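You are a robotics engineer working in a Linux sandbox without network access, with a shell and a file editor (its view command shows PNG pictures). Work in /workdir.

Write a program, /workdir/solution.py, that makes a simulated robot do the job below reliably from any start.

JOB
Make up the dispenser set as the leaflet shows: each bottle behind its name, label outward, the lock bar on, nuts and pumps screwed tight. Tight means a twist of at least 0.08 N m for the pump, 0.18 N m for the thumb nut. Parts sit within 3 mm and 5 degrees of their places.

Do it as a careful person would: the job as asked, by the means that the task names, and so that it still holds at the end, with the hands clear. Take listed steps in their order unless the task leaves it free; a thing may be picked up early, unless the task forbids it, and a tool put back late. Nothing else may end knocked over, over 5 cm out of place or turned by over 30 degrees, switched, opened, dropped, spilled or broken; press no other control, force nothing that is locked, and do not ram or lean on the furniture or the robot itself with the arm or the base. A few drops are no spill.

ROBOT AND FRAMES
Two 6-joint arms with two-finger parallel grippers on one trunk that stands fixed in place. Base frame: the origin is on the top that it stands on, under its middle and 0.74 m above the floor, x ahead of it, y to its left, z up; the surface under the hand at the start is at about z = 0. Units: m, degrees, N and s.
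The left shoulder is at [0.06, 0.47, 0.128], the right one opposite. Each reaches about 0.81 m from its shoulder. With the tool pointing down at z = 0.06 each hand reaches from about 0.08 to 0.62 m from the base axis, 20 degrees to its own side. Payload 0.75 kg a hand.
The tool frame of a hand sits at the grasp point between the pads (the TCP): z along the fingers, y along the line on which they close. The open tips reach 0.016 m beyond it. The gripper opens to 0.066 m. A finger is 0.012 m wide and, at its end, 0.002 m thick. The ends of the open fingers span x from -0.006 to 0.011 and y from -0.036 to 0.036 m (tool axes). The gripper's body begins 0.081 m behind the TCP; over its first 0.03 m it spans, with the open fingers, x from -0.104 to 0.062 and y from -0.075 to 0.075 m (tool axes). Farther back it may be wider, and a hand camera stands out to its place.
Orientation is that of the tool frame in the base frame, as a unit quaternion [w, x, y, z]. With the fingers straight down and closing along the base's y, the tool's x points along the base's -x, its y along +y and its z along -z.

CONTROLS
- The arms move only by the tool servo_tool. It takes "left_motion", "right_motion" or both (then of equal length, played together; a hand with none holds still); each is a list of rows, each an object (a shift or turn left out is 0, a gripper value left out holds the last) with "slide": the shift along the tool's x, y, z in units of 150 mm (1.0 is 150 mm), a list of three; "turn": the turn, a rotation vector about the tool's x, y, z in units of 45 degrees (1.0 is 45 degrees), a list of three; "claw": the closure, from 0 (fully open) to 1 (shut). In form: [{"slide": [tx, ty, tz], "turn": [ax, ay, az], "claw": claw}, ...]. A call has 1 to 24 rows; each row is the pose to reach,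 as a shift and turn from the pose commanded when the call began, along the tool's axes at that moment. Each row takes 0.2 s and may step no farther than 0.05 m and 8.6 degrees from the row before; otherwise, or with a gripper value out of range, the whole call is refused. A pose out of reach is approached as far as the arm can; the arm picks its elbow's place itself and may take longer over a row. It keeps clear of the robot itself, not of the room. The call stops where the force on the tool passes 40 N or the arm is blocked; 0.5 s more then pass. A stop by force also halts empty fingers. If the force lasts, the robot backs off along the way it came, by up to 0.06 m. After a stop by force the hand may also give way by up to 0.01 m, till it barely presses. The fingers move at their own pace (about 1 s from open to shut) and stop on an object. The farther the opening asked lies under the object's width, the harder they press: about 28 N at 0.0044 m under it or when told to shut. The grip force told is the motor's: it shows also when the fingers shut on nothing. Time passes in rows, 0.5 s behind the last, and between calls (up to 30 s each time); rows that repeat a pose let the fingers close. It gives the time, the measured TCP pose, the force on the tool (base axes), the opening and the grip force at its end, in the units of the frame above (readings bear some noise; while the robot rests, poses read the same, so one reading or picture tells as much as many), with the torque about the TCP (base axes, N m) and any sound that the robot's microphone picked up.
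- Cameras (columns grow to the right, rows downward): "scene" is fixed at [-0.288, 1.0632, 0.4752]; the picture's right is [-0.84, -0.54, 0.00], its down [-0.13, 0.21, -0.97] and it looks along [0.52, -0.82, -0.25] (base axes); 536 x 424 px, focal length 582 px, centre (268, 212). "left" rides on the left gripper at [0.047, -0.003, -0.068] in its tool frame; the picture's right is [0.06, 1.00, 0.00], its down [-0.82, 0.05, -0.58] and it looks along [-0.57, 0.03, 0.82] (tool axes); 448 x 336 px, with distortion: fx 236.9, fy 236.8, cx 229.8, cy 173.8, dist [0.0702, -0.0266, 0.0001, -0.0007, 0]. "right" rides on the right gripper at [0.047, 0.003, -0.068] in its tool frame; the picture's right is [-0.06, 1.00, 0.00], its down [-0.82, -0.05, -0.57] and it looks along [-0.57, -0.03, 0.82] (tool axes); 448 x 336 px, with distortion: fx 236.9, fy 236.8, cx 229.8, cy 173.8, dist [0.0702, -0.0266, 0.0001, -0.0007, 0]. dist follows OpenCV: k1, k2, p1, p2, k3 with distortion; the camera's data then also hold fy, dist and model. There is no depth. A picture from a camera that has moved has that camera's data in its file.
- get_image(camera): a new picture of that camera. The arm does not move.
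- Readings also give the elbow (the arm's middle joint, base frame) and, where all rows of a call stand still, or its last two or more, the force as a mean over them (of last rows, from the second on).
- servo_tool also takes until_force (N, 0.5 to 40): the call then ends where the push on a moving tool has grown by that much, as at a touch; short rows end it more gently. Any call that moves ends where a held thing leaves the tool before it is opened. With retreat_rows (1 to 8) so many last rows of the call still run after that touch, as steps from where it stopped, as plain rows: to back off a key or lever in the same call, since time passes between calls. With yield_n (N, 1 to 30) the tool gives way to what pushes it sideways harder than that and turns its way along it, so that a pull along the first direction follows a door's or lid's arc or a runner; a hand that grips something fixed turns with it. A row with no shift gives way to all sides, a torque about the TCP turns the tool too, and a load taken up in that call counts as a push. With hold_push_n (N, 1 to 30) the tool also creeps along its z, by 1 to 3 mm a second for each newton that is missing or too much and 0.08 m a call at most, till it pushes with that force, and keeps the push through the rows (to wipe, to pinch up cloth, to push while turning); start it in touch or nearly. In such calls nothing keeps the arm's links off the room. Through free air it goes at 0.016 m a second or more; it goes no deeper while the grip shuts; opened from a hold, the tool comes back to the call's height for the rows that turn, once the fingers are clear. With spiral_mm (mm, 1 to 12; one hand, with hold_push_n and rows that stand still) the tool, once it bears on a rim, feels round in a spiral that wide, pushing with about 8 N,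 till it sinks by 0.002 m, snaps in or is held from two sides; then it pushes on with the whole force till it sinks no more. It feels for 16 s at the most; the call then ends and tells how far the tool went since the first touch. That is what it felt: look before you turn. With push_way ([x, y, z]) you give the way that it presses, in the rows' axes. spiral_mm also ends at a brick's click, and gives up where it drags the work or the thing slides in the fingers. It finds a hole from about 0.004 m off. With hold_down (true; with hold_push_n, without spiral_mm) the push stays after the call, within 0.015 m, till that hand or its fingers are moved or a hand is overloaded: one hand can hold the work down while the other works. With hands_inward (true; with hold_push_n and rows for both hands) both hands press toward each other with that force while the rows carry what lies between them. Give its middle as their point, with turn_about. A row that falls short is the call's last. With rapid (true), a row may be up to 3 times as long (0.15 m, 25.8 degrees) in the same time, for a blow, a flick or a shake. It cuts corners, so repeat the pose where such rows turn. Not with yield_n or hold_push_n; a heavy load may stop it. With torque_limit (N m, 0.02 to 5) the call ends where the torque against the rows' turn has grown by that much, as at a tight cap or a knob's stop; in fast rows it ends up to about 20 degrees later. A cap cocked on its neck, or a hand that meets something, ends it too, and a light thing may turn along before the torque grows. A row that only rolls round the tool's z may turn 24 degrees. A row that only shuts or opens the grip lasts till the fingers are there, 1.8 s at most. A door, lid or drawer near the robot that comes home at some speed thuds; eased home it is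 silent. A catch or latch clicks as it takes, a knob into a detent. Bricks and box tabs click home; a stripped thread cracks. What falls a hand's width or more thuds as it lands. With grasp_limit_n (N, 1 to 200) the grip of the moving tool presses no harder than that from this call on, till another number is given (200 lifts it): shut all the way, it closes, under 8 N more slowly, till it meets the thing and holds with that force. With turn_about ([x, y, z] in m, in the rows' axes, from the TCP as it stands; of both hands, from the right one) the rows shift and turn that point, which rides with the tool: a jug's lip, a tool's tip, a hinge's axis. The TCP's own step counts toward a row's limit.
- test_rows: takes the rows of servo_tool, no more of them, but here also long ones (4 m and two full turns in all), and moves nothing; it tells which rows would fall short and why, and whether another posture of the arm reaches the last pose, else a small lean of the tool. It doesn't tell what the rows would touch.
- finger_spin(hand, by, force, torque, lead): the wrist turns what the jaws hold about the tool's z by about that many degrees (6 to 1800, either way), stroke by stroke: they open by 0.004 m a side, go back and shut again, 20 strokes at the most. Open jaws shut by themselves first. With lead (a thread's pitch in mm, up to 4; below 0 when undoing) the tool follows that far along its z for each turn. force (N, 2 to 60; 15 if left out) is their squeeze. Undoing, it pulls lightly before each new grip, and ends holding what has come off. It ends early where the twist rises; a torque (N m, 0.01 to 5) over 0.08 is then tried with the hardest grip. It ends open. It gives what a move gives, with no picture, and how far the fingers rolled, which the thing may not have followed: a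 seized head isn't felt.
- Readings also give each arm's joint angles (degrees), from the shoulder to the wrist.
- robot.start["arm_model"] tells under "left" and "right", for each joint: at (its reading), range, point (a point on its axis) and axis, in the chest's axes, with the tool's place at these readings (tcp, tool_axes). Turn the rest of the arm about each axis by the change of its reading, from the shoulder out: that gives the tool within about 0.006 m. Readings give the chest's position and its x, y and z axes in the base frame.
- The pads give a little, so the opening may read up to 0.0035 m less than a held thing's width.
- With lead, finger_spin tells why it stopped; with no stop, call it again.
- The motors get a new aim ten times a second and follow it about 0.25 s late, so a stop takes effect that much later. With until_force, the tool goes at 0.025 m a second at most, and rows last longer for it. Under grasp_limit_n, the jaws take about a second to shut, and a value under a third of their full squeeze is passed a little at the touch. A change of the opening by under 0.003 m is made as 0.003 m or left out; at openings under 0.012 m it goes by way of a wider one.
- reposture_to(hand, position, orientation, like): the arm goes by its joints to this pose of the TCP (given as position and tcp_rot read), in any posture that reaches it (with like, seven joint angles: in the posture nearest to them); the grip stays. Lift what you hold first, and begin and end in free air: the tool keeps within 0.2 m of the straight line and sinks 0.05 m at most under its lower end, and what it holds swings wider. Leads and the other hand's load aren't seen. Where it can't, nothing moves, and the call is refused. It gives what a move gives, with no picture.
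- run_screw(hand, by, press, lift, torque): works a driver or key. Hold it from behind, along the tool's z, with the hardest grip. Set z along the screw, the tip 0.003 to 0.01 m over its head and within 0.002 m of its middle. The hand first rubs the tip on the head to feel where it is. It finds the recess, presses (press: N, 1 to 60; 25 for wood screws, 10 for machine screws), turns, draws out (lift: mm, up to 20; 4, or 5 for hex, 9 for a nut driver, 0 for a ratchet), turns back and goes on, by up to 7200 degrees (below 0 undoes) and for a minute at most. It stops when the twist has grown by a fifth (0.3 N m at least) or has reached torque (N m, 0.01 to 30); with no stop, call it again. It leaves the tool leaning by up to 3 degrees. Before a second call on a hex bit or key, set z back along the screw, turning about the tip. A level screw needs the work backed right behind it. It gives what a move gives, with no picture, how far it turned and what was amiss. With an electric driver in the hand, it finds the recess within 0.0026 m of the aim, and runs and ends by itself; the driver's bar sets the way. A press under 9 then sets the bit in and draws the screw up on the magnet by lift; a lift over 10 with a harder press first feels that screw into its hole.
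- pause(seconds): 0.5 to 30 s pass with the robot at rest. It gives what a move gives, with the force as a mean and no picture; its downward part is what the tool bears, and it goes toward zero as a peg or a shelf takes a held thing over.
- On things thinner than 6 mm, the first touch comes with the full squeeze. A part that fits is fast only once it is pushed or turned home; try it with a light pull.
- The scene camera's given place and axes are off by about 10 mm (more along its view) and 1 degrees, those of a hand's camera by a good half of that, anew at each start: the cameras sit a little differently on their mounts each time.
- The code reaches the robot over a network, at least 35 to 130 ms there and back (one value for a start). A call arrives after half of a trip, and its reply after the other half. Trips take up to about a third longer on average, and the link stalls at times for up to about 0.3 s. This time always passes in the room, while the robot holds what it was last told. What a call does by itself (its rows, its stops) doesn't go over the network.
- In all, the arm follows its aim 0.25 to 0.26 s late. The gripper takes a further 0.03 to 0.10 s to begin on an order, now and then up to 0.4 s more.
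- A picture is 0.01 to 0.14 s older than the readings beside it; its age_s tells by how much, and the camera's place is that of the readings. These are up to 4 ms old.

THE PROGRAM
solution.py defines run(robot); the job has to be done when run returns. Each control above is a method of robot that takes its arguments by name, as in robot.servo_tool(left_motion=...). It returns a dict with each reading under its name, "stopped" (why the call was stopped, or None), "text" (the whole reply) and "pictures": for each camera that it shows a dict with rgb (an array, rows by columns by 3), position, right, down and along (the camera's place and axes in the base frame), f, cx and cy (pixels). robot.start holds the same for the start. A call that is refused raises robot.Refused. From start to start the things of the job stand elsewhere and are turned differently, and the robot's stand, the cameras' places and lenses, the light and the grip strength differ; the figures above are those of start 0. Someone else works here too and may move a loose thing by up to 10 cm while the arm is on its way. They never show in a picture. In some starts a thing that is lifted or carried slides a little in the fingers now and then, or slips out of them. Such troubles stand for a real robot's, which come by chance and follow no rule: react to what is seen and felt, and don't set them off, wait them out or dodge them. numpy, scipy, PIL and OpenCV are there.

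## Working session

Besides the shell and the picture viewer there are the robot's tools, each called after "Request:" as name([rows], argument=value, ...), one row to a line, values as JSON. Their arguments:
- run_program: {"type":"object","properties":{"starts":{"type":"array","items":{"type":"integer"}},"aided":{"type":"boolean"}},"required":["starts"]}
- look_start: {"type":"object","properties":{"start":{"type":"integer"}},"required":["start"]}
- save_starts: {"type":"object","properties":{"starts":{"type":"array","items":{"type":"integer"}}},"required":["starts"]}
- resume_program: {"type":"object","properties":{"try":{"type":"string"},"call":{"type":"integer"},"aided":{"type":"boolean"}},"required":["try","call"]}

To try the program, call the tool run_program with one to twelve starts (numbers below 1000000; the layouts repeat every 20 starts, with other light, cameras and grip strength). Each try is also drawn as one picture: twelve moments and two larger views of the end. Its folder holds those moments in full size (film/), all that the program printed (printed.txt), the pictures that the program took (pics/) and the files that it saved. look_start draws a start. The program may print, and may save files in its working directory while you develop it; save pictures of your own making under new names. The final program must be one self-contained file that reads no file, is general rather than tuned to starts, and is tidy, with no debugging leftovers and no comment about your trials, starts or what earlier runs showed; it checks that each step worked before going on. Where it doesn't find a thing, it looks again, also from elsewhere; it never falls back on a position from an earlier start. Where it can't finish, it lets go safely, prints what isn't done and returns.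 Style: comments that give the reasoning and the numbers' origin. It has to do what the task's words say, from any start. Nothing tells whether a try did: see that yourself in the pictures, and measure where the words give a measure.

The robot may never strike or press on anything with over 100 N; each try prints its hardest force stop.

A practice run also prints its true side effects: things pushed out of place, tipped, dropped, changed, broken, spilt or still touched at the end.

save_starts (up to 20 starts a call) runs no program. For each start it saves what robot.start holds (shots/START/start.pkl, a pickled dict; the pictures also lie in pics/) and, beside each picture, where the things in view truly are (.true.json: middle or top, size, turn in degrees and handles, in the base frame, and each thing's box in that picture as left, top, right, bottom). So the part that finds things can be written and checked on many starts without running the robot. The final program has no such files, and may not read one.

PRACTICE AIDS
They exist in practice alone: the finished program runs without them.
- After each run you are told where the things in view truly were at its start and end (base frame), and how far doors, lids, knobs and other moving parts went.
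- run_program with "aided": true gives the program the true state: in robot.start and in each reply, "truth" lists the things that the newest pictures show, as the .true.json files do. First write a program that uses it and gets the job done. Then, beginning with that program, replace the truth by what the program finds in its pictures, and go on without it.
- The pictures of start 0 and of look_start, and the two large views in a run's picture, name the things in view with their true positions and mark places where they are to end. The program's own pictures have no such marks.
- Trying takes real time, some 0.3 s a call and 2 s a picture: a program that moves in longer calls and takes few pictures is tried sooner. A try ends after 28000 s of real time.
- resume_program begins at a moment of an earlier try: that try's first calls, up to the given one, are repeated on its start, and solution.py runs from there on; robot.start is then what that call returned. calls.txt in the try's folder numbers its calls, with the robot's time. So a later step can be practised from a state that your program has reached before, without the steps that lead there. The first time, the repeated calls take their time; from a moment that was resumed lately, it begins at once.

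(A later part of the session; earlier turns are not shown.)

```bash
cd /workdir && cat dev/s80_stand.py dev/s82_search.py
```

```text
# ---------------------------------------------------------------- the stand

NUDGE = spread_of((1, 1, 0), (0, 0, 0.4))   # how far work on the stand may shift it


class StandWork(Worker):
    def __init__(self, robot):
        super().__init__(robot)
        self.trays = np.empty((0, 3))   # points at which tray has been seen

    def calibrate(self, arm):
        """Find the camera on the hand; dark things behind the fingers can spoil a try."""
        view = arm.view(arm.robot.start["pictures"][arm.side])
        for heading in (-40, 0, -80, 40):
            if self.find_camera(view):
                return
            self.travel(arm, hand_pose((0.2, arm.sign * 0.12, 0.24), arm.sign * heading * DEG))
            view = arm.view()
        raise Trouble(f"the {arm.side} camera does not show its fingers")

    def track_stand(self, view):
        """Look for the stand where it was, unless it fits clearly better a little way off."""
        fit, steady = self.refit(view, self.stand), self.belief.cov.copy()
        if fit.rating < 0.55 or fit.surprise > 12:
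            self.stand.loosen(25 * NUDGE)
            pushed = self.refit(view, self.stand)
            note("pushed", steady=fit.rating, pushed=pushed.rating)  #DEV
            if pushed.rating > max(fit.rating + 0.04, 0.5):
                fit = pushed
            else:
                self.belief.cov = steady
        if 0.45 < fit.rating < 0.65:    # one pocket along, half of its edges fit as well
            matches = [view.fit(self.stand.shape, fit.at @ pose((x, 0, 0)), 25 * NUDGE + spread_of(1, 0.3)).match
                       for x in (0, -PITCH, PITCH)]
            if max(matches) > max(matches[0] + 0.08, 0.6):
                note("alias", matches=np.array(matches))  #DEV
                return False
        return self.track(view, self.stand, 0.45, fit)

    def find_stand(self, view, near):
        """Search the picture for the stand within 0.13 m of a place."""
        before = self.stand.pose
        if not self.find(view, self.stand, [Rest(self.stand.kind, 0, sure=(0.7, 0.15))], near, 0.13):
            return False
        # Its shape is the same end for end; a shift by hand does not turn it right round.
        if abs(wrap(yaw_of(self.stand.pose) - yaw_of(before))) > 90 * DEG:
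            self.stand.turn(np.pi)
        return True

    def survey_stand(self, arm, near, agreeing=2):
        """Look at the stand from several sides, till enough pictures in a row agree."""
        run = 0
        for turn, distance, lean in ((0, 0.36, 15), (-55, 0.3, 5), (45, 0.3, 15), (0, 0.27, 0),
                                     (-30, 0.42, 20), (25, 0.42, 20), (-70, 0.33, 10), (70, 0.33, 10)):
            point = self.stand.middle if run else np.r_[near[:2], DECK]
            heading = self.outward(arm, point) + arm.sign * turn * DEG
            view = self.look_at(arm, point, heading, distance, lean * DEG)
            if view is None:
                continue
            if self.stand.known and self.track_stand(view):
                run += 1
                self.note_trays(view)
                if run >= agreeing:
                    return
            else:
                run = int(self.find_stand(view, point))
        raise Trouble("the stand was not found")

    def note_trays(self, view):
        blue = cv2.erode((view.coloured("blue") & view.free).astype(np.uint8), np.ones((5, 5), np.uint8))
        rays = view.ray(4 * np.argwhere(blue[::4, ::4])[:, ::-1]) @ view.arm.camera.pose[:3, :3].T
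        eye, rays = view.arm.camera.pose[:3, 3], rays[rays[:, 2] < -0.5]
        points = eye + rays * (0.01 - eye[2]) / rays[:, 2:]
        self.trays = np.vstack([self.trays, points[(np.abs(points[:, 1]) < 0.2) & (points[:, 0] < 0.45)]])

    def spare_reach(self, at):
        """By how much the arms can do the job with upright hands on a stand at this pose.
        The left one brings the nuts to the posts, the right one the pumps to the pockets."""
        return -max(arm.overreach(hand_pose(carry(at, (s * x, 0, 0.165)), 0))
                    for arm, x in ((self.left, POST), (self.right, PITCH)) for s in (-1, 1))

    def berth(self):
        """The best pose for the stand: in both arms' reach, clear of mast and trays."""
        def gap(at, points):
            local = np.abs(carry(inverse(at), points)[:, :2]) - mm(137, 40)
            return np.min(local.max(1), initial=1.0)

        def merit(at):
            # A tray may be brushed, and a few blue specks are not a tray.
            rooms = gap(at, np.zeros((1, 3))) - MAST.radius - 0.005, gap(at, self.trays) + 0.005
            return min(self.spare_reach(at), max(min(rooms), 0.004)) + 0.1 * min(*rooms, 0.03)

        return max((upright(x, y, 0, yaw * DEG) for x in np.arange(0.2, 0.25, 0.005)
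                    for y in np.arange(-0.01, 0.06, 0.005) for yaw in range(-10, 21, 5)), key=merit)

    def bring_stand(self):
        """The arms' reaches overlap only in a strip before the mast, so the stand is
        drawn there by its posts: it is too heavy to lift."""
        goal = self.berth()
        note("berth", goal=goal, spare=self.spare_reach(goal))  #DEV
        for _ in range(7):
            at = self.stand.pose
            if self.spare_reach(at) > 0.003:
                return
            # The nearer post leads and the other trails; that one is then swung into line.
            ends = sorted((-POST, POST), key=lambda x: length(carry(at, (x, 0, 0)) - carry(goal, (-POST, 0, 0))))
            ways = [carry(goal, (to, 0, 0)) - carry(at, (x, 0, 0)) for x, to in zip(ends, (-POST, POST))]
            k = int(length(ways[0]) < 0.03 and length(ways[1]) > length(ways[0]))
            try:
                self.drag(ends[k], carry(goal, ((-POST, POST)[k], 0, 0)))
            except Trouble as trouble:
                note("trouble", text=str(trouble))  #DEV
                self.let_go()
                self.survey_stand(self.left, self.stand.middle)
        raise Trouble("the stand could not be brought within reach")

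    def drag(self, end, to):
        """Take the post at this end low down, and draw it to a place."""
        stand = self.stand

        def grip(point, heading, height=0.066):     # the stud then ends 0.019 m under the palm
            return hand_pose((*point[:2], height), heading) @ pose(-PADS)

        post = carry(stand.pose, (end, 0, 0))
        arm = min(self.arms, key=lambda arm: max(arm.overreach(grip(p, 0)) for p in (post, to)))
        inward = heading_of(stand.middle - post)
        headings = [h for h in sorted(HEADINGS, key=lambda h: abs(wrap(h - inward)))
                    if all(arm.solve(grip(p, h + d * DEG)) is not None for p in (post, to) for d in (-15, 15))]
        if not headings:
            raise Trouble("the stand is out of reach")
        heading = headings[0]
        self.travel(arm, arm.eased(grip(post, heading, self.ceiling(arm))), GAPE)
        if not self.track_stand(arm.view()):
            raise Trouble("the stand is no longer where it was seen")
        post = carry(stand.pose, (end, 0, 0))
        arm.go(arm.eased(grip(post, heading, 0.15)), grip(post, heading, 0.075), pace=0.02)
        arm.settle(grip(post, heading), 2.5 * MM)
        arm.set_fingers(0)
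        if not 7 * MM < arm.opening < 14 * MM:
            raise Trouble("the fingers missed the post")
        try:
            # The arm gives some 0.03 m under the drag, so it is sent on by what is missing.
            aim = to
            for _ in range(4):
                arm.go(arm.eased(grip(aim, heading)), pace=0.012)
                missing = (to - carry(arm.pose, PADS)) * (1, 1, 0)
                if length(missing) < 4 * MM or length(aim + missing - to) > 0.06:
                    break
                aim = aim + 0.9 * missing
        finally:
            self.let_go()
            # The other end has followed the post about as a trailer would.
            now, far = carry(arm.pose, PADS) * (1, 1, 0), carry(stand.pose, (-end, 0, 0))
            for s in np.linspace(0, 1, 20):
                hitch = post + s * (now - post)
                far = hitch + 2 * POST * unit(far - hitch)
            stand.put(None, upright(*(now + far) / 2, heading_of((now - far) * end)),
                      spread_of((8, 20, 0.7), (0.15, 0.15, 7)))
            note("dragged", at=stand.pose)  #DEV
        self.survey_stand(arm, stand.middle, 1)

    def let_go(self):
        for arm in self.arms:
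            if arm.opening < GAPE - 5 * MM:
                arm.relax()
                arm.set_fingers(GAPE)


# ---------------------------------------------------------------- finding parts

# The two trays lie one before each arm.
TRAYS = {"left": np.array([0.36, 0.31, 0]), "right": np.array([0.36, -0.24, 0])}
# The part of the top that the arms can work on, in patches that fit in a picture.
PATCHES = [np.array([x, y, 0]) for x in (0.14, 0.3, 0.46) for y in (-0.42, -0.27, -0.11, 0.11, 0.27, 0.42)]


class Searching(StandWork):
    def survey(self, arm, wanted, company):
        """Look over the arm's tray, from one side after another, for the wanted part and
        those that stand near it. Tells whether the wanted one was seen."""
        place = wanted.middle if wanted.known else TRAYS[arm.side]
        missing = [thing for thing in company if thing.parent is None and not thing.touched]
        for count, (turn, distance, lean) in enumerate(((55, 0.3, 5), (95, 0.3, 5), (0, 0.27, 0),
                                                        (-45, 0.3, 10), (-90, 0.3, 20), (20, 0.4, 15))):
            heading = self.outward(arm, place) + arm.sign * turn * DEG
            view = self.look_at(arm, np.r_[place[:2], 0.05], heading, distance, lean * DEG)
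            if view is not None:
                missing = [thing for thing in missing if not self.sight(view, thing, place, 0.2)]
            if not missing or wanted not in missing and count >= 3:
                return True
        return False

    def sight(self, view, thing, place, radius):
        """See the thing where it was, or else search the picture for it."""
        return (thing.known and self.track(view, thing, 0.45)
                or self.find(view, thing, USUAL[thing.kind], place, radius, 0.48))

    def peer(self, point, heading, distance, lean):
        """A picture of a point by whichever arm is nearer to the place to take it from."""
        for arm in sorted(self.arms, key=lambda arm: arm.overreach(vantage(point, heading, distance, lean))):
            view = self.look_at(arm, point, heading, distance, lean)
            if view is not None:
                return view
        return None

    def hunt(self, thing, last):
        """Find a part that may have fallen, looking first where it was last. One picture
        leaves it open how it lies, so a find has to be borne out from close by."""
        last = np.clip(last, (0.1, -0.45, 0), (0.5, 0.45, 0))
        patches = sorted(PATCHES, key=lambda patch: length(patch - last))
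        thing.known, thing.touched = False, True
        for first, place in [(0, last), (70, last), *itertools.product((0, 70), patches)]:
            views, radius, distance = [], 0.13, 0.3
            for turn in (first, 65, -45, 10):
                arm = self.left if place[1] > self.stand.middle[1] else self.right
                view = self.peer(place, self.outward(arm, place) + arm.sign * turn * DEG, distance, 12 * DEG)
                if view is None:
                    break
                views.insert(0, view)
                agreeing = self.examine(thing, views, place, radius)
                thing.known = agreeing > 0
                if agreeing >= 2 and len(views) >= 3:
                    note("hunted", name=thing.name, at=thing.pose)  #DEV
                    return
                if not agreeing:
                    break
                place, radius, distance = thing.middle, 0.04, 0.14 + 0.6 * thing.kind.size
            thing.known = False
        raise Trouble(f"the {thing.name} was not found")

    def locate(self, arm, thing, company):
        """Find a part on this arm's tray, or else wherever it has got to."""
        if thing.touched:
            self.hunt(thing, thing.middle)
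        elif not self.survey(arm, thing, company):
            self.hunt(thing, thing.middle if thing.known else TRAYS[arm.side])
```

```bash
cd /workdir && cat dev/s84_hands.py dev/s85_salvage.py dev/s86_bottles.py dev/s88_bar.py
```

```text
# ---------------------------------------------------------------- taking and carrying

def grip_at(x, z, heading):
    """A hand's pose, in a part's frame, with the point between its pads at x, 0, z."""
    return hand_pose((x, 0, z), heading) @ pose(-PADS)


class Handling(Searching):
    def room(self, thing, at, grip):
        """How much room the open hand has on its way to this grip, with the thing at a pose."""
        T, kind = at @ grip, thing.kind
        tips = TIPS * (1, kind.opening / 2 / MM, 1)
        # The tips may come down flush with the thing's foot; the body has to pass a tray's rim.
        gap = min(carry(T, tips)[:, 2].min() - carry(at, kind.shape.skin)[:, 2].min() + 4 * MM,
                  carry(T, CORNERS)[:, 2].min() - 15 * MM,
                  hand_clearance(carry(inverse(grip), kind.skin), kind.opening) + 4 * MM)
        if gap < 0:
            return -1.0
        others = carry(inverse(T), self.obstacles(thing))
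        return min(gap, *(hand_clearance(others + (0, 0, way), kind.opening) for way in (0, 0.04, 0.08)))

    def reaches(self, arm, T):
        """Whether the arm gets to T from above, with 6 degrees of roll in hand for corrections."""
        way_in = T @ pose((0, 0, -0.08))
        rolled = [T @ pose(turn=(0, 0, turn * DEG)) for turn in (-6, 6)]
        return all(arm.solve(P) is not None for P in (*rolled, arm.eased(way_in), arm.eased(raised(way_in, 0.24))))

    def grasp(self, arm, thing):
        """Shut the fingers; the pads' give makes them read up to 3.5 mm less than the width."""
        arm.set_fingers(0)
        note("gripped", opening=arm.opening, squeeze=arm.squeeze)  #DEV
        if not -4.5 * MM < arm.opening - thing.kind.width < 2 * MM:
            raise Trouble(f"the fingers missed the {thing.name}")

    def pick(self, arm, thing, grip, height, refuges):
        """Take the thing with the hand at grip in its frame, looking twice on the way in, and
        lift it. If a step fails, it is to be put down at one of refuges, or else where it lay."""
        def short_by(way):
            return arm.eased(thing.pose @ grip @ pose((0, 0, -way)))

        slanting = lean_of(short_by(0)) > 10 * DEG
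        above = short_by(0.08) if slanting else arm.eased(raised(short_by(0), self.ceiling(arm)))
        self.travel(arm, above, thing.kind.opening)
        for way in (0.03, 0):
            if not self.track(arm.view(), thing, 0.35):
                raise Trouble(f"the {thing.name} is no longer where it was seen")
            arm.go(short_by(way), pace=0.02)
        lying = thing.pose
        if not thing.touched:
            thing.home, thing.touched = lying, True
        # Small parts are aimed at more finely, as they have to go onto a thread.
        arm.settle(short_by(0), (1.2 if thing.kind.width < 0.04 else 2) * MM)
        self.grasp(arm, thing)
        # The fingers centre the thing between them.
        at = thing.seen_from(arm.hand)
        at[1, 3] -= carry(at @ grip, PINCH)[1]
        thing.put(arm.hand, at, 0)
        arm.held, arm.grasp, arm.refuges = thing, arm.opening, [*refuges, lying]
        self.allow_slide(arm, (1.5, 0.5, 1.5), (4, 6, 4) if slanting else (1.5, 1.5, 2))
        # Unless it lies on its side, it may stand in a hole, and is drawn out along its axis.
        way = lying[:3, 2] if tilt_of(lying) < 45 * DEG else UP
        lifts = [arm.eased(shifted(arm.pose, h * way), carry(at, (0, 0, -h))) for h in (height / 2, height)]
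        arm.go(*lifts, pace=0.012)
        self.check_hold(arm)

    def set_down(self, arm, at):
        """Put the held thing down at a pose, let go, and draw the hand back."""
        thing = arm.held

        def over(height):
            return arm.eased(shifted(at, height * UP) @ inverse(thing.at), carry(thing.at, thing.kind.middle))

        self.travel(arm, over(0.03))
        self.check_hold(arm)
        arm.settle(over(0.012), 3 * MM)
        arm.go(over(-4 * MM), pace=0.003)
        self.open_hand(arm, None, thing.kind.opening)
        thing.put(None, at, spread_of((4, 4, 1), 4))

    def put_away(self, arm):
        """Free the hand. Each time this fails, the next of the refuges has its turn."""
        arm.refuges.append(arm.refuges.pop(0))
        self.set_down(arm, arm.refuges[-1])

    def open_hand(self, arm, parent, opening):
        """Let go of the held thing, which from now on rides with another frame."""
        arm.relax()
        arm.set_fingers(opening)
        arm.held.attach(parent, spread_of((1, 1, 3), 1))
        arm.held = None
        self.withdraw(arm)

    def withdraw(self, arm):
        """Go up over everything; an open hand first backs out along its fingers."""
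        out = arm.pose @ pose((0, 0, 0 if arm.held or lean_of(arm.pose) < 10 * DEG else -0.06))
        arm.go(arm.eased(out), arm.eased(raised(out, self.ceiling(arm))), pace=0.02)

    def allow_slide(self, arm, shift, turn):
        """The held thing may have moved by so much (mm, degrees; tool axes) between the pads."""
        back = adjoint(inverse(arm.held.at) @ pose(PADS + mm(0, 0, 14)))
        arm.held.loosen(back @ spread_of(shift, turn) @ back.T)

    def check_hold(self, arm):
        """A picture, from which is learnt how the thing sits in the hand by now."""
        thing, view = arm.held, arm.view()
        if arm.opening < arm.grasp - 4 * MM:
            raise Trouble(f"the {thing.name} has slipped out of the fingers")
        self.allow_slide(arm, (0.2, 0.1, 0.3), 0.2)
        fit, steady = self.refit(view, thing), self.belief.cov.copy()
        self.allow_slide(arm, (3, 0.3, 4), (0.7, 6, 1.5))
        slid = self.refit(view, thing)
        note("hold", steady=fit.rating, slid=slid.rating)  #DEV
        if slid.rating > fit.rating + 0.04:
            fit = slid
        else:
            self.belief.cov = steady
        self.track(view, thing, 0.35, fit)
        return view

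    def hand_for(self, arm, goal, height=0.0, pivot=(0, 0, 0)):
        """The hand's pose that puts what it holds so high over a pose on the stand. If the
        hand has to lean for its reach, it does so about a pivot on the thing."""
        T = self.stand.pose @ shifted(goal, height * UP) @ inverse(arm.held.at)
        return arm.eased(T, carry(arm.held.at, pivot))

    def watch(self, arm):
        """Put the other hand where its camera sees the stand and the work from the side."""
        other = self.other(arm)
        across = wrap(yaw_of(self.stand.pose), np.pi) - other.sign * 90 * DEG
        for T in self.vantages(other, carry(self.stand.pose, (0, 0, 0.1)), across, 0.3, 35 * DEG):
            return self.cross(other, T)

    def measure(self, arm):
        """Look, with the other hand too if it is watching, and tell how far the held thing's
        feet are from their places (stand axes)."""
        thing, other = arm.held, self.other(arm)
        arm.hand.loosen(spread_of(0.7, 0.2))    # in touch, the arm bends more than it reads
        seen = self.track_stand(self.check_hold(arm))
        if not other.parked:
            view = other.view()
            for hull in finger_hulls(arm.opening):
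                view.cover(carry(arm.hand.seen_from(other.camera), hull))
            seen |= self.track_stand(view)
            self.track(view, thing)
        if not seen:
            raise Trouble("the stand is no longer where it was seen")
        return self.astray(thing)

    def astray(self, thing):
        off = carry(thing.seen_from(self.stand), thing.kind.feet) - carry(thing.goal, thing.kind.feet)
        note("measure", off=(off * 1000).round(1), turn=(six(thing.seen_from(self.stand) @ inverse(thing.goal))[3:] / DEG).round(1))  #DEV
        return off

    def bring(self, arm, height):
        """Carry the held thing to this height over its place."""
        self.travel(arm, self.hand_for(arm, arm.held.goal, height))
        self.watch(arm)
        self.measure(arm)

    def enter(self, arm, hover, rim, bevel, radii, twist=0.0):
        """Get the held thing past a rim that lies so far over its place. It will not slide
        on the flat, but off a bevel it does when stirred. So it is set down, and lifted
        again with a better aim unless it has landed within the bevel's width."""
        thing = arm.held
        # On touching, the soft arm splays outward by about 1 mm.
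        splay = unit((self.stand.pose @ thing.goal)[:2, 3] - arm.joints.shoulder[:2])
        allowance = -1 * MM * splay @ self.stand.pose[:2, :3]
        for attempt in range(10):
            aim = shifted(thing.goal, allowance * (1, 1, 0))
            arm.go(self.hand_for(arm, aim, hover + 4 * MM), pace=0.008)
            self.measure(arm)
            arm.settle(self.hand_for(arm, aim, hover), 1 * MM, carry(thing.at, thing.kind.feet), 5)
            arm.go(self.hand_for(arm, aim, rim - 5 * MM), pace=0.002)
            off = landing = self.measure(arm)
            if off[:, 2].max() > rim - 5 * MM and np.abs(off[:, :2]).max() < bevel:
                arm.stir(radii, 6 * MM, twist)
                off = self.measure(arm)
            if off[:, 2].max() < rim - 5 * MM and np.abs(off[:, :2]).max() < 4 * MM:
                return
            allowance = np.clip(allowance - 0.6 * landing.mean(0), -4 * MM, 4 * MM)
        raise Trouble(f"the {thing.name} does not go in")

    def seat(self, arm):
        """Lower what has entered to its place; stirring frees it where it binds."""
        arm.go(self.hand_for(arm, arm.held.goal, -2 * MM), pace=0.004)
        for _ in range(4):
            if self.measure(arm)[:, 2].max() < 2.5 * MM:
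                return
            arm.stir((3 * MM, 2 * MM), 4 * MM)
        raise Trouble(f"the {arm.held.name} does not go right down")

    def release(self, arm, opening):
        """Let go of what stands on the stand by now, go straight up, and look at it."""
        thing = arm.held
        self.open_hand(arm, self.stand, opening)
        arm.hand.loosen(WANDER)
        self.stand.loosen(NUDGE)
        seen = False
        for view in (self.other(arm).view(), arm.view()):
            seen |= self.track_stand(view) and self.track(view, thing)
        if not seen or not self.sits(thing):
            raise Trouble(f"the {thing.name} does not sit in its place")

    def sits(self, thing):
        """Whether a bottle or the bar is in its place; pockets and studs leave it under 1 mm of play."""
        turned = six(inverse(thing.goal) @ thing.seen_from(self.stand))[3:]
        return (np.abs(self.astray(thing)) < mm(4, 4, 3)).all() and length(turned) < 6 * DEG


# ---------------------------------------------------------------- fallen parts
# A part on its side is taken with the hand slanting one way, and stood up with the
# hand slanting the other way. One that is upside down is first laid on its side.

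class Salvage(Handling):
    def __init__(self, robot):
        super().__init__(robot)
        self.dice = np.random.default_rng(0)

    def slanting_grips(self, thing):
        """The ways to take a part as it lies, the best first: arm, grip, and the grip's lean on the part."""
        kind, found = thing.kind, []
        sides = {BOTTLE: HEADINGS[::6], BAR: HEADINGS[::12]}.get(kind, HEADINGS)
        for x, side, lean in itertools.product(BAR_GRIPS if kind is BAR else [0], sides, range(-175, 180, 10)):
            grip = hand_pose((x, 0, kind.waist), side, lean * DEG) @ pose(-PINCH)
            T = thing.pose @ grip
            if lean_of(T) < 56 * DEG and abs(T[2, 1]) < 0.5:
                room = self.room(thing, thing.pose, grip)
                # Level fingers and a small lean on the part are best. A little chance
                # makes a second try go differently from a failed one.
                merit = min(room / MM, 8) - 6 * abs(T[2, 1]) - 0.05 * abs(lean) + self.dice.random()
                found += [(merit - 2 * arm.overreach(T), arm, grip, lean * DEG)
                          for arm in self.arms if room > -2 * MM and self.reaches(arm, T)]
        return [way[1:] for way in sorted(found, key=lambda way: -way[0])]

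    def free_spots(self, thing):
        """Places to leave a part at, each with the room round it: where it came from, and
        the roomiest ones on the bare top in the left arm's reach."""
        others = self.obstacles(thing)

        def room(spot, points):
            return np.linalg.norm(points[:, :2] - spot[:2], axis=1).min(initial=1.0)

        spots = [np.array([x, y, 0]) for x in np.arange(0.14, 0.47, 0.04) for y in np.arange(0.02, 0.19, 0.02)]
        spots = [(spot, min(room(spot, others), room(spot, self.trays) + 5 * MM)) for spot in spots
                 if self.left.overreach(hand_pose(spot + 0.1 * UP, 0)) < -0.02]
        spots = sorted(spots, key=lambda spot: -min(spot[1], room(spot[0], others) / 2))[:12:2]
        if thing.kind is PUMP or thing.home is None:
            return spots
        return [(thing.home[:3, 3], room(thing.home[:3, 3], others))] + spots

    def placings(self, thing, grip, lean, standing, spots):
        """Poses in which a part so held may be left, standing or on its side."""
        if thing.kind is BAR:
            yield from (thing.home @ pose(turn=yaw * UP) for yaw in (0, np.pi) if standing and thing.home is not None)
            return
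        if thing.kind is PUMP and standing:
            neck = self.stand.pose @ shifted(thing.goal, NECK_RIM * UP)
            yield from (neck @ pose(turn=yaw * UP) for yaw in HEADINGS if abs(lean) < 66 * DEG)
            return
        lean -= 0 if standing else np.sign(lean) * 90 * DEG
        # A nut rights itself from 35 degrees, so it may be let go before it is quite round.
        leans = [lean - np.sign(lean) * short * DEG for short in ((0, 10, 20) if thing.kind is NUT else (0,))]
        for lean, (spot, room), heading in itertools.product(leans, spots, HEADINGS[::2]):
            at = hand_pose((0, 0, 0), heading, lean) @ inverse(grip)
            skin = carry(at, thing.kind.skin[::3])
            middle = (skin.min(0) + skin.max(0)) / 2
            # Laid across the arm's line, it can be taken again from either end.
            across = abs(np.sin(heading - self.outward(self.left, spot))) > 0.7
            fits = np.linalg.norm((skin - middle)[:, :2], axis=1).max() + 8 * MM < room
            if abs(lean) < 60 * DEG and fits and (standing or across):
                yield shifted(at, spot - np.r_[middle[:2], skin[:, 2].min()])

    def salvage(self, thing):
        """Move a part that cannot be taken as usual, if possible to stand where it can."""
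        ways, spots = self.slanting_grips(thing), self.free_spots(thing)
        for standing, (arm, grip, lean) in itertools.product((True, False), ways):
            for at in self.placings(thing, grip, lean, standing, spots):
                # The thing will not lie in the hand just as planned, so some reach is kept spare.
                if (arm.overreach(at @ grip) < -0.01 and self.room(thing, at, grip) > 3 * MM
                        and self.reaches(arm, at @ grip)):
                    note("salvage", side=arm.side, lean=float(lean / DEG), hand=thing.pose @ grip, to=at, then=at @ grip, room=self.room(thing, thing.pose, grip), ways=len(ways))  #DEV
                    self.pick(arm, thing, grip, 0.03, [at])
                    return self.put_away(arm)
        raise Trouble(f"there is no way to take the {thing.name}")

    def take(self, thing, arms, grips, height=0.03, refuges=()):
        """Lift the thing with the first arm and grip that can also bring it to its goal."""
        goal = self.stand.pose @ thing.goal
        for arm, grip in itertools.product(arms, grips):
            if (lean_of(thing.pose @ grip) < 35 * DEG and self.room(thing, thing.pose, grip) > 2 * MM
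                    and self.reaches(arm, thing.pose @ grip) and self.reaches(arm, arm.eased(goal @ grip))):
                self.pick(arm, thing, grip, height, refuges)
                return arm
        self.salvage(thing)
        raise Trouble(f"the {thing.name} had to be moved first")


# ---------------------------------------------------------------- names and bottles

NAME_PLATE = np.array(list(itertools.product(range(-24, 25, 3), (-40,), (14, 17, 20, 23, 26)))) * MM
LABEL = np.array([[(x, -24, z) for x in range(-13, 14, 2)] for z in range(42, 76)]) * MM
LETTERS = 0.12      # a line of letters is darker than the paper by over this share


class BottleWork(Salvage):
    def read_names(self):
        """Find the side that bears the names. Each name's plate has its bottle's colour."""
        stand = self.stand
        for lean, arm in itertools.product((25, 35, 15), self.arms):
            view = self.look_at(arm, stand.middle, -arm.sign * 90 * DEG, 0.25, lean * DEG)
            if view is None or not self.track_stand(view):
                continue
            if arm.camera.seen_from(stand)[1, 3] > 0:
                stand.turn(np.pi)
            # The top's glow tints this face, so the plates are compared with the wood
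            # beside them: green is about 0.15 less red, orange 0.25 more.
            at = stand.seen_from(arm.camera)
            *plates, wood = [view.redness(carry(at, NAME_PLATE + (x, 0, 0))) for x in (-PITCH, 0, PITCH, 0.11)]
            note("names", plates=np.array(plates) - wood)  #DEV
            green, orange = np.argmin(plates), np.argmax(plates)
            if plates[green] < wood - 0.06 and plates[orange] > wood + 0.08:
                for bottle, k in zip(self.bottles, (green, 3 - green - orange, orange)):
                    bottle.goal = pose(((k - 1) * PITCH, 0, POCKET_FLOOR))
                return
        raise Trouble("the names on the stand were not found")

    def lettering(self, view, bottle):
        """For each face in sight, by its turn from the front: how much darker the line
        of the name (0.058 m up) is than the blank lines over and under it."""
        at, screens, found = bottle.seen_from(view.arm.camera), Group(self.screens(bottle)), {}
        eye = inverse(at)[:3, 3]
        for turn in np.arange(4) * np.pi / 2:
            face = upright(0, 0, 0, turn)
            points = carry(face, LABEL)
            pixels, shown = view.in_view(carry(at, points))
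            shown &= ~screens.hides(eye, points.reshape(-1, 3)).reshape(shown.shape)
            columns = shown.all(0)
            slant = -unit(eye - points.mean((0, 1))) @ face[:3, 1]
            if slant < 0.12 or columns.mean() < 0.5:
                continue
            lines = cv2.remap(view.tones[..., 0].copy(), pixels.astype(np.float32), None, cv2.INTER_LINEAR)
            lines = np.convolve(lines[:, columns].mean(1), np.ones(3) / 3, "valid")
            darker = max(1 - lines[k] / min(lines[:k].max(), lines[k:].max()) for k in range(10, 22))
            if darker > LETTERS or slant > 0.3:     # at a glance, letters may blur away
                found[turn] = darker
        note("lettering", name=bottle.name, faces={round(t / DEG): round(float(v), 3) for t, v in found.items()})  #DEV
        return found

    def find_label(self, bottle):
        """By how much the label is turned from the bottle's front. The faces are looked at one
        by one, till it is seen or three are blank; the first is the one nearest to the arm."""
        faces, turns = {}, np.arange(4) * np.pi / 2
        facing = yaw_of(bottle.pose) + np.pi / 2       # the heading from which its front is seen
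        if bottle.parent is None:
            turns = sorted(turns, key=lambda turn: abs(wrap(facing + turn - np.pi / 8)))
        for turn, lean in itertools.product(turns, (8, 25)):
            if turn in faces:
                continue
            view = self.peer(bottle.middle, facing + turn, 0.26, lean * DEG)
            if view is not None and self.track(view, bottle, 0.4):
                faces.update(self.lettering(view, bottle))
            if max(faces.values(), default=0) > LETTERS:
                return max(faces, key=faces.get)
        if len(faces) == 3:
            return next(turn for turn in turns if turn not in faces)
        raise Trouble(f"the label of the {bottle.name} was not found")

    def set_bottle(self, bottle):
        self.locate(self.left, bottle, self.bottles)
        if tilt_of(bottle.pose) < 35 * DEG:
            bottle.turn(self.find_label(bottle))
        if not self.sits(bottle):
            # The tips go 0.018 m under the shoulder, no more, so as to fit between two bottles.
            # Looking across the stand, the camera sees it on both sides of the bottle.
            grips = [grip_at(0, BOTTLE_SHOULDER - 2 * MM, h * DEG) for h in (90, -90, 0, 180)]
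            arm = self.take(bottle, self.arms, grips)
            self.bring(arm, 0.06)
            self.enter(arm, 28 * MM, DECK - POCKET_FLOOR, 2.2 * MM, (6 * MM, 3 * MM))
            self.seat(arm)
            self.release(arm, 55 * MM)
            if self.find_label(bottle) != 0:
                raise Trouble(f"the label of the {bottle.name} does not face outward")
        self.join(bottle)


# ---------------------------------------------------------------- the lock bar

class BarWork(BottleWork):
    def set_bar(self):
        bar = self.bar
        bar.goal = pose((0, 0, BAR_SEAT))
        self.locate(self.right, bar, [self.rack, bar, *self.pumps])
        if abs(wrap(yaw_of(bar.pose) - yaw_of(self.stand.pose))) > 90 * DEG:
            bar.turn(np.pi)
        if not self.sits(bar):
            # The tips end flush with its underside, where they will come between two bottles.
            grips = [grip_at(x, 16 * MM, h * DEG) for x in BAR_GRIPS for h in (0, 180)]
            grips.sort(key=lambda g: (-min(self.clearance(bar.pose @ g, BAR.opening, bar), 8 * MM),
                                      (bar.pose @ g)[0, 0] > 0))
            arm = self.take(bar, self.arms[::-1], grips)
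            self.bring(arm, 0.05)
            # The necks stand 0.027 m over its seat and guide it to the studs.
            self.enter(arm, 34 * MM, STUD_TIP - BAR_SEAT, 4 * MM, (3 * MM, 2 * MM), 1 * DEG)
            self.seat(arm)
            self.release(arm, BAR.opening)
        self.join(bar)
```

```bash
cd /workdir && cat dev/s90_nuts.py dev/s95_job.py; cat dev/devlog.py
```

```text
# ---------------------------------------------------------------- nuts and pumps

class Thread:
    """How a part screws on (mm). It rests at rim over its place when it misses the
    thread's end, and at start when it has dropped onto the thread."""

    def __init__(self, lead, start, rim, tight):
        self.lead, self.start, self.rim = mm(lead, start, rim)
        self.tight = tight                          # N m, as the task asks
        self.turn = 2 * np.pi * start / lead        # from start to tight


THREADS = {NUT: Thread(lead=1, start=6, rim=12, tight=0.18),
           PUMP: Thread(lead=4, start=8, rim=NECK_RIM / MM, tight=0.08)}
PUMP_SEAT = 120.5 * MM
PUMP_TOP = 39.5 * MM
# Grips on the roll's axis. A nut carried by its upper 8 mm stays upright when it is
# pushed from below; turning is done with the tips 5 mm over the part's foot.
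CARRY_GRIP = mm(0, 0, 26)
TURN_GRIP = mm(0, 0, 21)
ROLL_FRICTION = 0.14    # N m; the most that the last joint reads when it turns freely


class ScrewWork(BarWork):
    def hang_on(self, arm):
        """Drop the held part onto its thread, and let go. There is under 1 mm of play, less
        than the arm can aim, so the part is set on the rim and feels its way round."""
        thing, thread = arm.held, THREADS[arm.held.kind]
        for _ in range(4):
            arm.go(self.hand_for(arm, thing.goal, thread.rim + 20 * MM), pace=0.005)
            arm.settle(self.hand_for(arm, thing.goal, thread.rim + 20 * MM), 3 * MM, height=4 * MM)
            self.measure(arm)
            arm.settle(self.hand_for(arm, thing.goal, thread.rim + 8 * MM), 1 * MM, [thing.at[:3, 3]], 5)
            arm.go(self.hand_for(arm, thing.goal, thread.rim), pace=0.002)
            if length(self.measure(arm)[0, :2]) < 3.5 * MM:
                # A harder push than 2 N would tip the part between the fingertips.
                arm.call("servo_tool", **{arm.side + "_motion": [{}] * 4}, hold_push_n=2, spiral_mm=3)
                self.measure(arm)       # a part that has tipped takes two looks to follow
                off = self.measure(arm)[0]
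                if off[2] < (thread.start + thread.rim) / 2 and length(off[:2]) < 4.5 * MM and tilt_of(thing.pose) < 12 * DEG:
                    arm.relax()
                    arm.set_fingers(thing.kind.opening)
                    arm.held, thing.turned = None, 0.0
                    return self.on_thread(thing, yaw_of(thing.pose))
            arm.relax()
            arm.go(shifted(arm.pose, 0.025 * UP), pace=0.003)
            self.measure(arm)
            if tilt_of(DOWN @ thing.at) > 6 * DEG:
                break
        raise Trouble(f"the {thing.name} does not go onto its thread")

    def on_thread(self, thing, yaw):
        """Note the part as upright, with this yaw, and as high as its turns put it."""
        thread = THREADS[thing.kind]
        height = (self.stand.pose @ thing.goal)[2, 3] + thread.start * max(0, 1 - thing.turned / thread.turn)
        at = inverse(self.stand.pose) @ upright(*thing.pose[:2, 3], height, yaw)
        thing.put(self.stand, at, spread_of(1, (0.5, 0.5, 3)))

    def rise_over(self, arm, pump):
        """Lift the open fingers clear of the nozzle, which they would turn back with them."""
        T = arm.eased(raised(arm.pose, pump.pose[2, 3] + PUMP_TOP + 0.03))     # the tips 0.014 m over it
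        arm.go(T, pace=0.012)
        arm.settle(T, 8 * MM, height=5 * MM)

    def turn_back(self, arm, thing, low):
        """Turn the open hand back about the part, as far as the angle low allows."""
        if thing.kind is NUT:
            return arm.roll(low - arm.rolled)
        # The nozzle has to lie between the fingers, one way or the other.
        heading = heading_of(-arm.pose[:3, 0])
        turn = low + (arm.rolled + heading - heading_of(thing.pose[:3, 1]) - low) % np.pi - arm.rolled
        self.rise_over(arm, thing)
        arm.roll(turn)
        arm.go(hand_pose(thing.pose[:3, 3] + TURN_GRIP + 5 * MM * UP, heading - turn), pace=0.008)

    def centre_on(self, arm, thing, point=(0, 0, 0)):
        """Centre this point of the hand on the part by eye, and shut the fingers."""
        thing.loosen(spread_of((2, 2, 1), 0))   # what counts here is its place from the hand
        self.track(arm.view(), thing, 0.4)
        T = hand_pose(thing.pose[:3, 3] + TURN_GRIP, heading_of(-arm.pose[:3, 0])) @ pose(-np.array(point))
        arm.settle(T, 1.2 * MM, tries=5, height=2 * MM)
        self.grasp(arm, thing)

    def turn_on(self, arm, thing, angle, pace, **options):
        """Turn the gripped part. The hand goes down with the thread, or it would draw a bottle up."""
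        before = arm.rolled
        reply = arm.roll(angle, pace, THREADS[thing.kind].lead * angle / (2 * np.pi), **options)
        thing.turned += arm.rolled - before
        self.on_thread(thing, yaw_of(thing.pose) - (arm.rolled - before))
        note("stroke", by=(arm.rolled - before) / DEG, total=thing.turned / DEG, torque=reply[arm.side + "_wrist_torque"][2], opening=arm.opening)  #DEV
        return reply[arm.side + "_wrist_torque"][2], reply["stopped"]

    def stroke(self, arm, thing, high, free):
        """Turn up to the angle high, and tell whether the twist rose on the way. A stop comes a
        row or two late, so the last 60 degrees go slowly. free collects the idle torques."""
        thread = THREADS[thing.kind]
        while high - arm.rolled > 15 * DEG:
            fast = thread.turn - 60 * DEG - thing.turned
            angle, pace = (fast, 12 * DEG) if fast > 15 * DEG else (65 * DEG, 3 * DEG)
            torque, stopped = self.turn_on(arm, thing, min(angle, high - arm.rolled), pace, torque_limit=0.07)
            if stopped or torque > np.median(free or [ROLL_FRICTION]) + 0.06:
                return True
            free.append(torque)
        return False

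    def tighten(self, arm, thing, friction):
        """Turn on in steps of 3 degrees, and tell whether the twist reached what is asked. It goes
        on to twice that, or till the pads have slid for 9 degrees: sliding, they roll off the part."""
        tight, twists = THREADS[thing.kind].tight, [0.0]
        self.centre_on(arm, thing, PADS)
        while len(twists) < 12 and max(twists) < 2 * tight and sum(np.array(twists) > 0.8 * tight) < 4:
            twists.append(self.turn_on(arm, thing, 3 * DEG, 3 * DEG)[0] - friction)
        note("tighten", twists=np.array(twists), friction=float(friction))  #DEV
        return max(twists) > tight

    def screw(self, arm, thing):
        """Run the part down its thread stroke by stroke, and tighten it."""
        thread, free = THREADS[thing.kind], []
        low, high = arm.roll_range()
        high -= 35 * DEG        # kept in hand for tightening
        note("range", low=low / DEG, high=high / DEG)  #DEV
        for _ in range(int(1.5 * thread.turn / min(high - low, np.pi)) + 3):
            self.turn_back(arm, thing, low)
            self.centre_on(arm, thing)
            risen = self.stroke(arm, thing, high, free)
            self.stand.loosen(NUDGE)
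            arm.set_fingers(thing.kind.opening)
            if not risen:
                continue
            tight = self.tighten(arm, thing, np.median(free or [ROLL_FRICTION]))
            if tight and thing.turned < 0.75 * thread.turn:     # it has jammed askew: undo it and start anew
                self.turn_on(arm, thing, low - arm.rolled, 12 * DEG)
                thing.turned, tight = max(0, thing.turned), False
            arm.set_fingers(thing.kind.opening)
            if tight:
                note("screwed", total=thing.turned / DEG)  #DEV
                thing.goal = upright(*thing.goal[:3, 3], yaw_of(thing.at))
                self.join(thing)
                return self.withdraw(arm)
        thing.turned = None
        raise Trouble(f"the {thing.name} turns without getting tight")

    def return_to(self, arm, thing):
        """Come back with the open hand to a part that is already on its thread."""
        heading = self.outward(arm, thing.middle)
        if thing.kind is PUMP:
            heading += wrap(heading_of(thing.pose[:3, 1]) - heading, np.pi)
        T = hand_pose(thing.pose[:3, 3] + TURN_GRIP, heading)
        self.travel(arm, arm.eased(raised(T, self.ceiling(arm))), thing.kind.opening)
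        view = arm.view()
        if not self.track_stand(view) or not self.track(view, thing, 0.4):
            if thing.turned < np.pi:        # so far it could still come off
                thing.turned = None
            raise Trouble(f"the {thing.name} is no longer where it was seen")
        arm.go(hand_pose(thing.pose[:3, 3] + TURN_GRIP + 5 * MM * UP, heading), pace=0.008)

    def set_nut(self, nut, end):
        arm = self.left
        if nut.turned is None:
            nut.goal = pose((end, 0, BAR_SEAT + BAR_THICKNESS))
            self.locate(arm, nut, self.nuts)
            outward = self.outward(arm, nut.middle) - yaw_of(nut.pose)
            self.take(nut, [arm], [hand_pose(CARRY_GRIP, outward + turn) for turn in sorted(wrap(HEADINGS), key=abs)])
            # It is put on with the camera looking across the stand, which then shows on both sides.
            across = wrap(yaw_of(self.stand.pose), np.pi) - 90 * DEG - yaw_of(self.stand.pose)
            nut.goal = upright(*nut.goal[:3, 3], across - heading_of(-nut.at[0, :3]))
            self.travel(arm, self.hand_for(arm, nut.goal, 0.04))
            self.measure(arm)
            self.hang_on(arm)
        else:
            self.return_to(arm, nut)
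        self.screw(arm, nut)

    def find_nozzle(self, view, pump):
        """Turn the pump's frame to where the picture shows all three edges of its nozzle."""
        def clearness(at):
            edges = [view.visible_edges(edge, at, 1.5)[1:] for edge in NOZZLE]
            return np.prod([view.steps(*edge, 2)[1].max(1).mean() if len(edge[0]) > 2 else 0 for edge in edges])

        turns = np.arange(0, 360, 4) * DEG
        scores = np.array([clearness(pump.seen_from(view.arm.camera) @ upright(0, 0, 0, turn)) for turn in turns])
        best = turns[scores.argmax()]
        rival = scores[np.abs(wrap(turns - best)) > 20 * DEG].max()
        note("nozzle", turn=best / DEG, best=float(scores.max()), other=float(rival))  #DEV
        pump.turn(best)
        pump.loosen(spread_of(0, (0, 0, 4)))
        return scores.max() > max(0.6, 1.15 * rival)

    def aim_nozzle(self, pump):
        """Look straight down on a standing pump, which shows where its nozzle points."""
        for heading in (0, 90, -60):
            view = self.peer(carry(pump.pose, mm(0, 0, 30)), heading * DEG, 0.14, -10 * DEG)
            pump.loosen(spread_of((3, 3, 1), (0.5, 0.5, 3)))
            if view is None:
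                continue
            seen = self.track(view, pump, 0.4) if pump.turned is None else self.track_stand(view)
            if seen and self.find_nozzle(view, pump):
                self.track(view, pump)
                return
        raise Trouble("it cannot be seen where a pump's nozzle points")

    def feed_tube(self, arm, goal):
        """Lower the held pump's tube through the neck, whose bore leaves it 5 mm of play."""
        pump = arm.held

        def at(height):     # of the collar over the neck
            return self.hand_for(arm, goal, NECK_RIM + height, (0, 0, -min(height, TUBE)))

        self.travel(arm, at(TUBE + 0.02))
        if tilt_of(DOWN @ pump.at) > 10 * DEG:      # the collar may then hide the tube from this hand
            self.watch(arm)
        for _ in range(4):
            self.measure(arm)
            arm.settle(at(TUBE + 0.011), 1.5 * MM, [carry(pump.at, (0, 0, -TUBE))])
            self.measure(arm)
            off = carry(pump.seen_from(self.stand), (0, 0, -TUBE)) - goal[:3, 3]
            if length(off[:2]) < 2.5 * MM:
                return arm.go(at(TUBE), at(0.06), at(0.04), pace=0.005)
        raise Trouble("the pump's tube cannot be brought over the neck")

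    def set_down(self, arm, at):
        """A pump cannot stand on the top, but it can be left in its bottle's neck."""
        pump = arm.held
        if pump.kind is not PUMP or length(at[:3, 3] - carry(self.stand.pose, pump.goal[:3, 3])) > 0.05:
            return super().set_down(arm, at)
        goal = upright(*pump.goal[:3, 3], yaw_of(at) - yaw_of(self.stand.pose))
        self.feed_tube(arm, goal)
        self.measure(arm)
        arm.go(self.hand_for(arm, goal, NECK_RIM), pace=0.004)
        if (np.abs(self.measure(arm)[0]) > mm(8, 8, 22)).any():
            raise Trouble("the pump's tube has missed the neck")
        self.open_hand(arm, None, PUMP.opening)

    def set_pump(self, pump, bottle):
        arm = self.right
        if pump.turned is None:
            # It gets tight after two whole turns, so put on facing front it ends as in the leaflet.
            pump.goal = pose((bottle.goal[0, 3], 0, PUMP_SEAT))
            self.locate(arm, pump, [self.rack, *self.pumps])
            if tilt_of(pump.pose) < 20 * DEG:
                self.aim_nozzle(pump)
            in_neck = (np.abs(self.astray(pump)[0]) < mm(10, 10, 25)).all()
            grips = [hand_pose(TURN_GRIP, h * DEG) for h in (90, -90)]
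            grips.sort(key=lambda grip: (self.stand.pose @ pump.goal @ grip)[1, 0])
            self.take(pump, [arm], grips, 0.02 if in_neck else TUBE + 0.01, [self.stand.pose @ pump.goal])
            if not in_neck:
                self.feed_tube(arm, pump.goal)
            self.hang_on(arm)
        else:
            self.aim_nozzle(pump)
            self.return_to(arm, pump)
        self.screw(arm, pump)


# ---------------------------------------------------------------- the job

class Job(ScrewWork):
    def raise_hands(self):
        """Note what has been lost, let go of what is fixed, and go up."""
        for arm in self.arms:
            if arm.held or arm.squeeze > 5:
                arm.relax()
            if arm.held and arm.opening < arm.grasp - 4 * MM:
                arm.held.attach(None, 0)
                arm.held.known, arm.held = False, None
            if arm.squeeze > 5 and not arm.held:
                arm.set_fingers(min(GAPE, arm.opening + 14 * MM))
            if arm.pose[2, 3] < self.ceiling(arm) - 0.015:
                self.withdraw(arm)

    def recover(self):
        """After a trouble: see where the stand is by now, and get both hands free."""
        self.raise_hands()
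        if self.stand.known:
            self.survey_stand(self.right if self.left.held else self.left, self.stand.middle, 1)
        for arm in self.arms:
            if arm.held:
                self.put_away(arm)
        # The hands can lean to make up for 0.01 m of reach. Under the bar, the posts cannot be taken.
        if self.bottles[0].goal is not None and not self.bar.placed and self.spare_reach(self.stand.pose) < -0.01:
            self.bring_stand()

    def persist(self, step, *details):
        """Do a step, and try it again as long as that may help."""
        for attempt in range(10):
            try:
                if attempt:
                    self.recover()
                return step(*details)
            except Trouble as trouble:
                note("TROUBLE", text=str(trouble))  #DEV
                problem = trouble
        raise problem

    def place_stand(self):
        for arm, near in ((self.left, np.array([0.37, 0.03, 0])), (self.right, None)):
            self.survey_stand(arm, self.stand.middle if self.stand.known else near, 3)
        self.bring_stand()

    def stand_back(self):
        self.raise_hands()
        for arm in self.arms:
            if arm.held:
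                self.put_away(arm)
            if not arm.parked:
                self.park(arm)

    def steps(self):
        """The leaflet's steps in their order, each with what is done after it."""
        for arm in self.arms:
            yield f"finding the {arm.side} camera", self.calibrate, arm
        yield "bringing the stand within reach", self.place_stand
        yield "reading the names", self.read_names
        for bottle in self.bottles:
            yield f"the {bottle.name}", self.set_bottle, bottle
        yield "the lock bar", self.set_bar
        for nut, end, which in zip(self.nuts, (-POST, POST), ("first", "second")):
            yield f"the {which} thumb nut", self.set_nut, nut, end
        for pump, bottle in zip(self.pumps, self.bottles):
            yield f"the pump of the {bottle.name}", self.set_pump, pump, bottle


def run(robot):
    job = Job(robot)
    steps = list(job.steps())
    try:
        while steps:
            job.persist(*steps[0][1:])
            note("DONE", step=steps[0][0])  #DEV
            steps.pop(0)
        print("The dispenser set is made up.")
    except Trouble as trouble:
        print(f"Gave up, as {trouble}. Not done: {', '.join(step[0] for step in steps)}.")
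    try:
        job.persist(job.stand_back)
    except Trouble as trouble:
        print(f"The hands are not clear, as {trouble}.")


# ================================================================ DEV ONLY
import pickle, time, os
class _Dev:
    views=[]; log=[]; scene=None; calls=0; replies=[]; truth={}; lines=[]
def _f(v,k=1): return '['+' '.join('%.1f'%(x*k) for x in np.ravel(v))+']'
def _p(T): return '%s yaw %.1f tilt %.1f'%(_f(T[:3,3],1000),yaw_of(T)/DEG,min(tilt_of(T),np.pi-tilt_of(T))/DEG)
def say(*a): _Dev.lines.append('%3d '%_Dev.calls+' '.join(str(x) for x in a))
def _flush(view):
    if getattr(view,'drawn',None) is None: return
    s=2; im=cv2.resize(((view.rgb[:,:,::-1]/255.)**.7*255).astype(np.uint8),None,fx=s,fy=s,interpolation=cv2.INTER_CUBIC)
    for i,(px,col,text) in enumerate(view.drawn):
        for p in px: cv2.circle(im,tuple(np.rint(((p+.5)*s-.5)*16).astype(int)),18,col,-1,cv2.LINE_AA,4)
        cv2.putText(im,text,(4,im.shape[0]-8-24*i),0,.7,col,2)
    cv2.putText(im,str(view.call)+' '+view.arm.side,(4,24),0,.8,(0,255,255),2)
    cv2.imwrite('v%03d.jpg'%view.call,im,[1,88])
def note(what,**k):
    if what=='try': return
    if what=='scene': _Dev.scene=k['scene']
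    elif what=='view':
        for v in _Dev.views: _flush(v)
        v=k['view']; v.drawn=[]; v.call=_Dev.calls or (0 if v.arm.side=='left' else 999); _Dev.views=[v]
    elif what=='fit':
        v,f=k['view'],k['fit']
        if f is None: say('  ',k['name'],'NOT FOUND'); v.drawn.append(([],(0,0,255),k['name']+' none')); return
        free=v.free
        if k['name']=='fingers': v.free=v.whole
        px=v.visible_edges(k['shape'],f.at)[1]; v.free=free
        text='%s r%.2f m%.2f n%d c%.2f s%.0f'%(k['name'],getattr(f,'rating',f.match),f.match,f.count,getattr(f,'share',0),getattr(f,'surprise',0))
        v.drawn.append((px,((0,255,0),(255,255,0),(255,0,255))[len(v.drawn)%3] if k['ok'] else (0,0,255),text))
        t=k.get('thing'); extra=''
        if t is not None:
            extra=_p(v.pose@f.at) if t.parent is None or t.parent not in (v.arm.hand,) else 'in hand '+_f(six(DOWN@v.arm.camera.at@f.at)/[MM,MM,MM,DEG,DEG,DEG])
        say('  ',v.arm.side[0],'OK ' if k['ok'] else 'BAD',text,extra)
        _Dev.log.append(dict(call=v.call,name=k['name'],side=v.arm.side,at=f.at,info=f.info,ok=k['ok'],angles=v.arm.joints.angles.copy(),opening=v.arm.opening,mount=v.arm.camera.at.copy(),match=f.match,
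            held=v.arm.held.name if v.arm.held else None,zeros=v.arm.joints.zeros.copy(),world=None if t is None else t.pose,inhand=t is not None and t.parent is v.arm.hand,placed=t is not None and t.parent is _Dev.scene.stand))
    elif what=='examine':
        t=k['thing']; say('   examine',t.name,_p(t.pose),' '.join('r%.2f/v%.1f'%(f.rating,f.shown) for f in k['fits']))
        if k['fits']: v,f=k['views'][0],k['fits'][0]; v.drawn.append((v.visible_edges(f.shape,f.at)[1],(0,255,0) if f.rating>.48 else (0,0,255),'%s r%.2f'%(t.name,f.rating)))
    elif what=='go':
        d=k['at'][:3,3]-k['T'][:3,3]; r=_Dev.replies[-1][2]
        say(k['side'][0],'go',_f(k['T'][:3,3],1000),'hd %.0f lean %.0f'%(heading_of(-k['T'][:3,0])/DEG,180-tilt_of(k['T'])/DEG),'off',_f(d,1000),_f(six(k['at']@inverse(k['T']))[3:]/DEG),'F',_f(r[k['side']+'_wrist_force']),'lag',_f((k['arm'].aim-k['arm'].joints.angles)/DEG),'mv',_f((k['arm'].joints.angles-k['before'])/DEG),k['stopped'] or '')
    else: say(what,{a:(_p(b) if getattr(b,'shape',0)==(4,4) else np.round(b,4).tolist() if isinstance(b,(np.ndarray,float)) else b) for a,b in k.items()})
class _Recorder:
    def __init__(s,robot): s._r=robot; s.start=robot.start; s.Refused=robot.Refused; _Dev.replies.append(('start',{},s._strip(robot.start)))
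    def _strip(s,r):
        r=dict(r); r['pictures']={c:{a:b for a,b in p.items() if a!='rgb'} for c,p in (r.get('pictures') or {}).items()}; return r
    def __getattr__(s,name):
        def call(**k):
            _Dev.calls+=1
            try: r=getattr(s._r,name)(**k)
            except s.Refused as e:
                _Dev.replies.append((name,k,str(e))); say('REFUSED',name,str(e)[:300]); raise
            _Dev.replies.append((name,k,s._strip(r)))
            if name not in('get_image',) and (name!='servo_tool' or len(k)>1 or r['stopped']):
                t=r['text']; own=[l for l in t.split('\n') if not l.startswith(('left_','right_','chest','time_s','left joints','right joints'))]
                say('CALL',name,{a:b for a,b in k.items() if 'motion' not in a},'t',r.get('time_s'),' | '.join(own)[:600])
            return r
        return call
_run=run
def run(robot):
    t0=time.time()
    try: _run(_Recorder(robot))
    except BaseException:
        import traceback; say(traceback.format_exc()); raise
    finally:
        for v in _Dev.views: _flush(v)
        if _Dev.scene:
            for a in _Dev.scene.arms: say(a.side,'zeros',_f(a.joints.zeros/DEG),'mount',_f((a.camera.at-a.told_mount)[:3,3],1000),'sag',_f(a.sag/DEG))
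            for t in _Dev.scene.things:
                if t.known: say(t.name,_p(t.pose))
        say('real',round(time.time()-t0),'cpu',round(time.process_time()))
        open('dev.txt','w').write('\n'.join(_Dev.lines)+'\n'); pickle.dump(dict(replies=_Dev.replies,log=_Dev.log),open('log.pkl','wb'))
```

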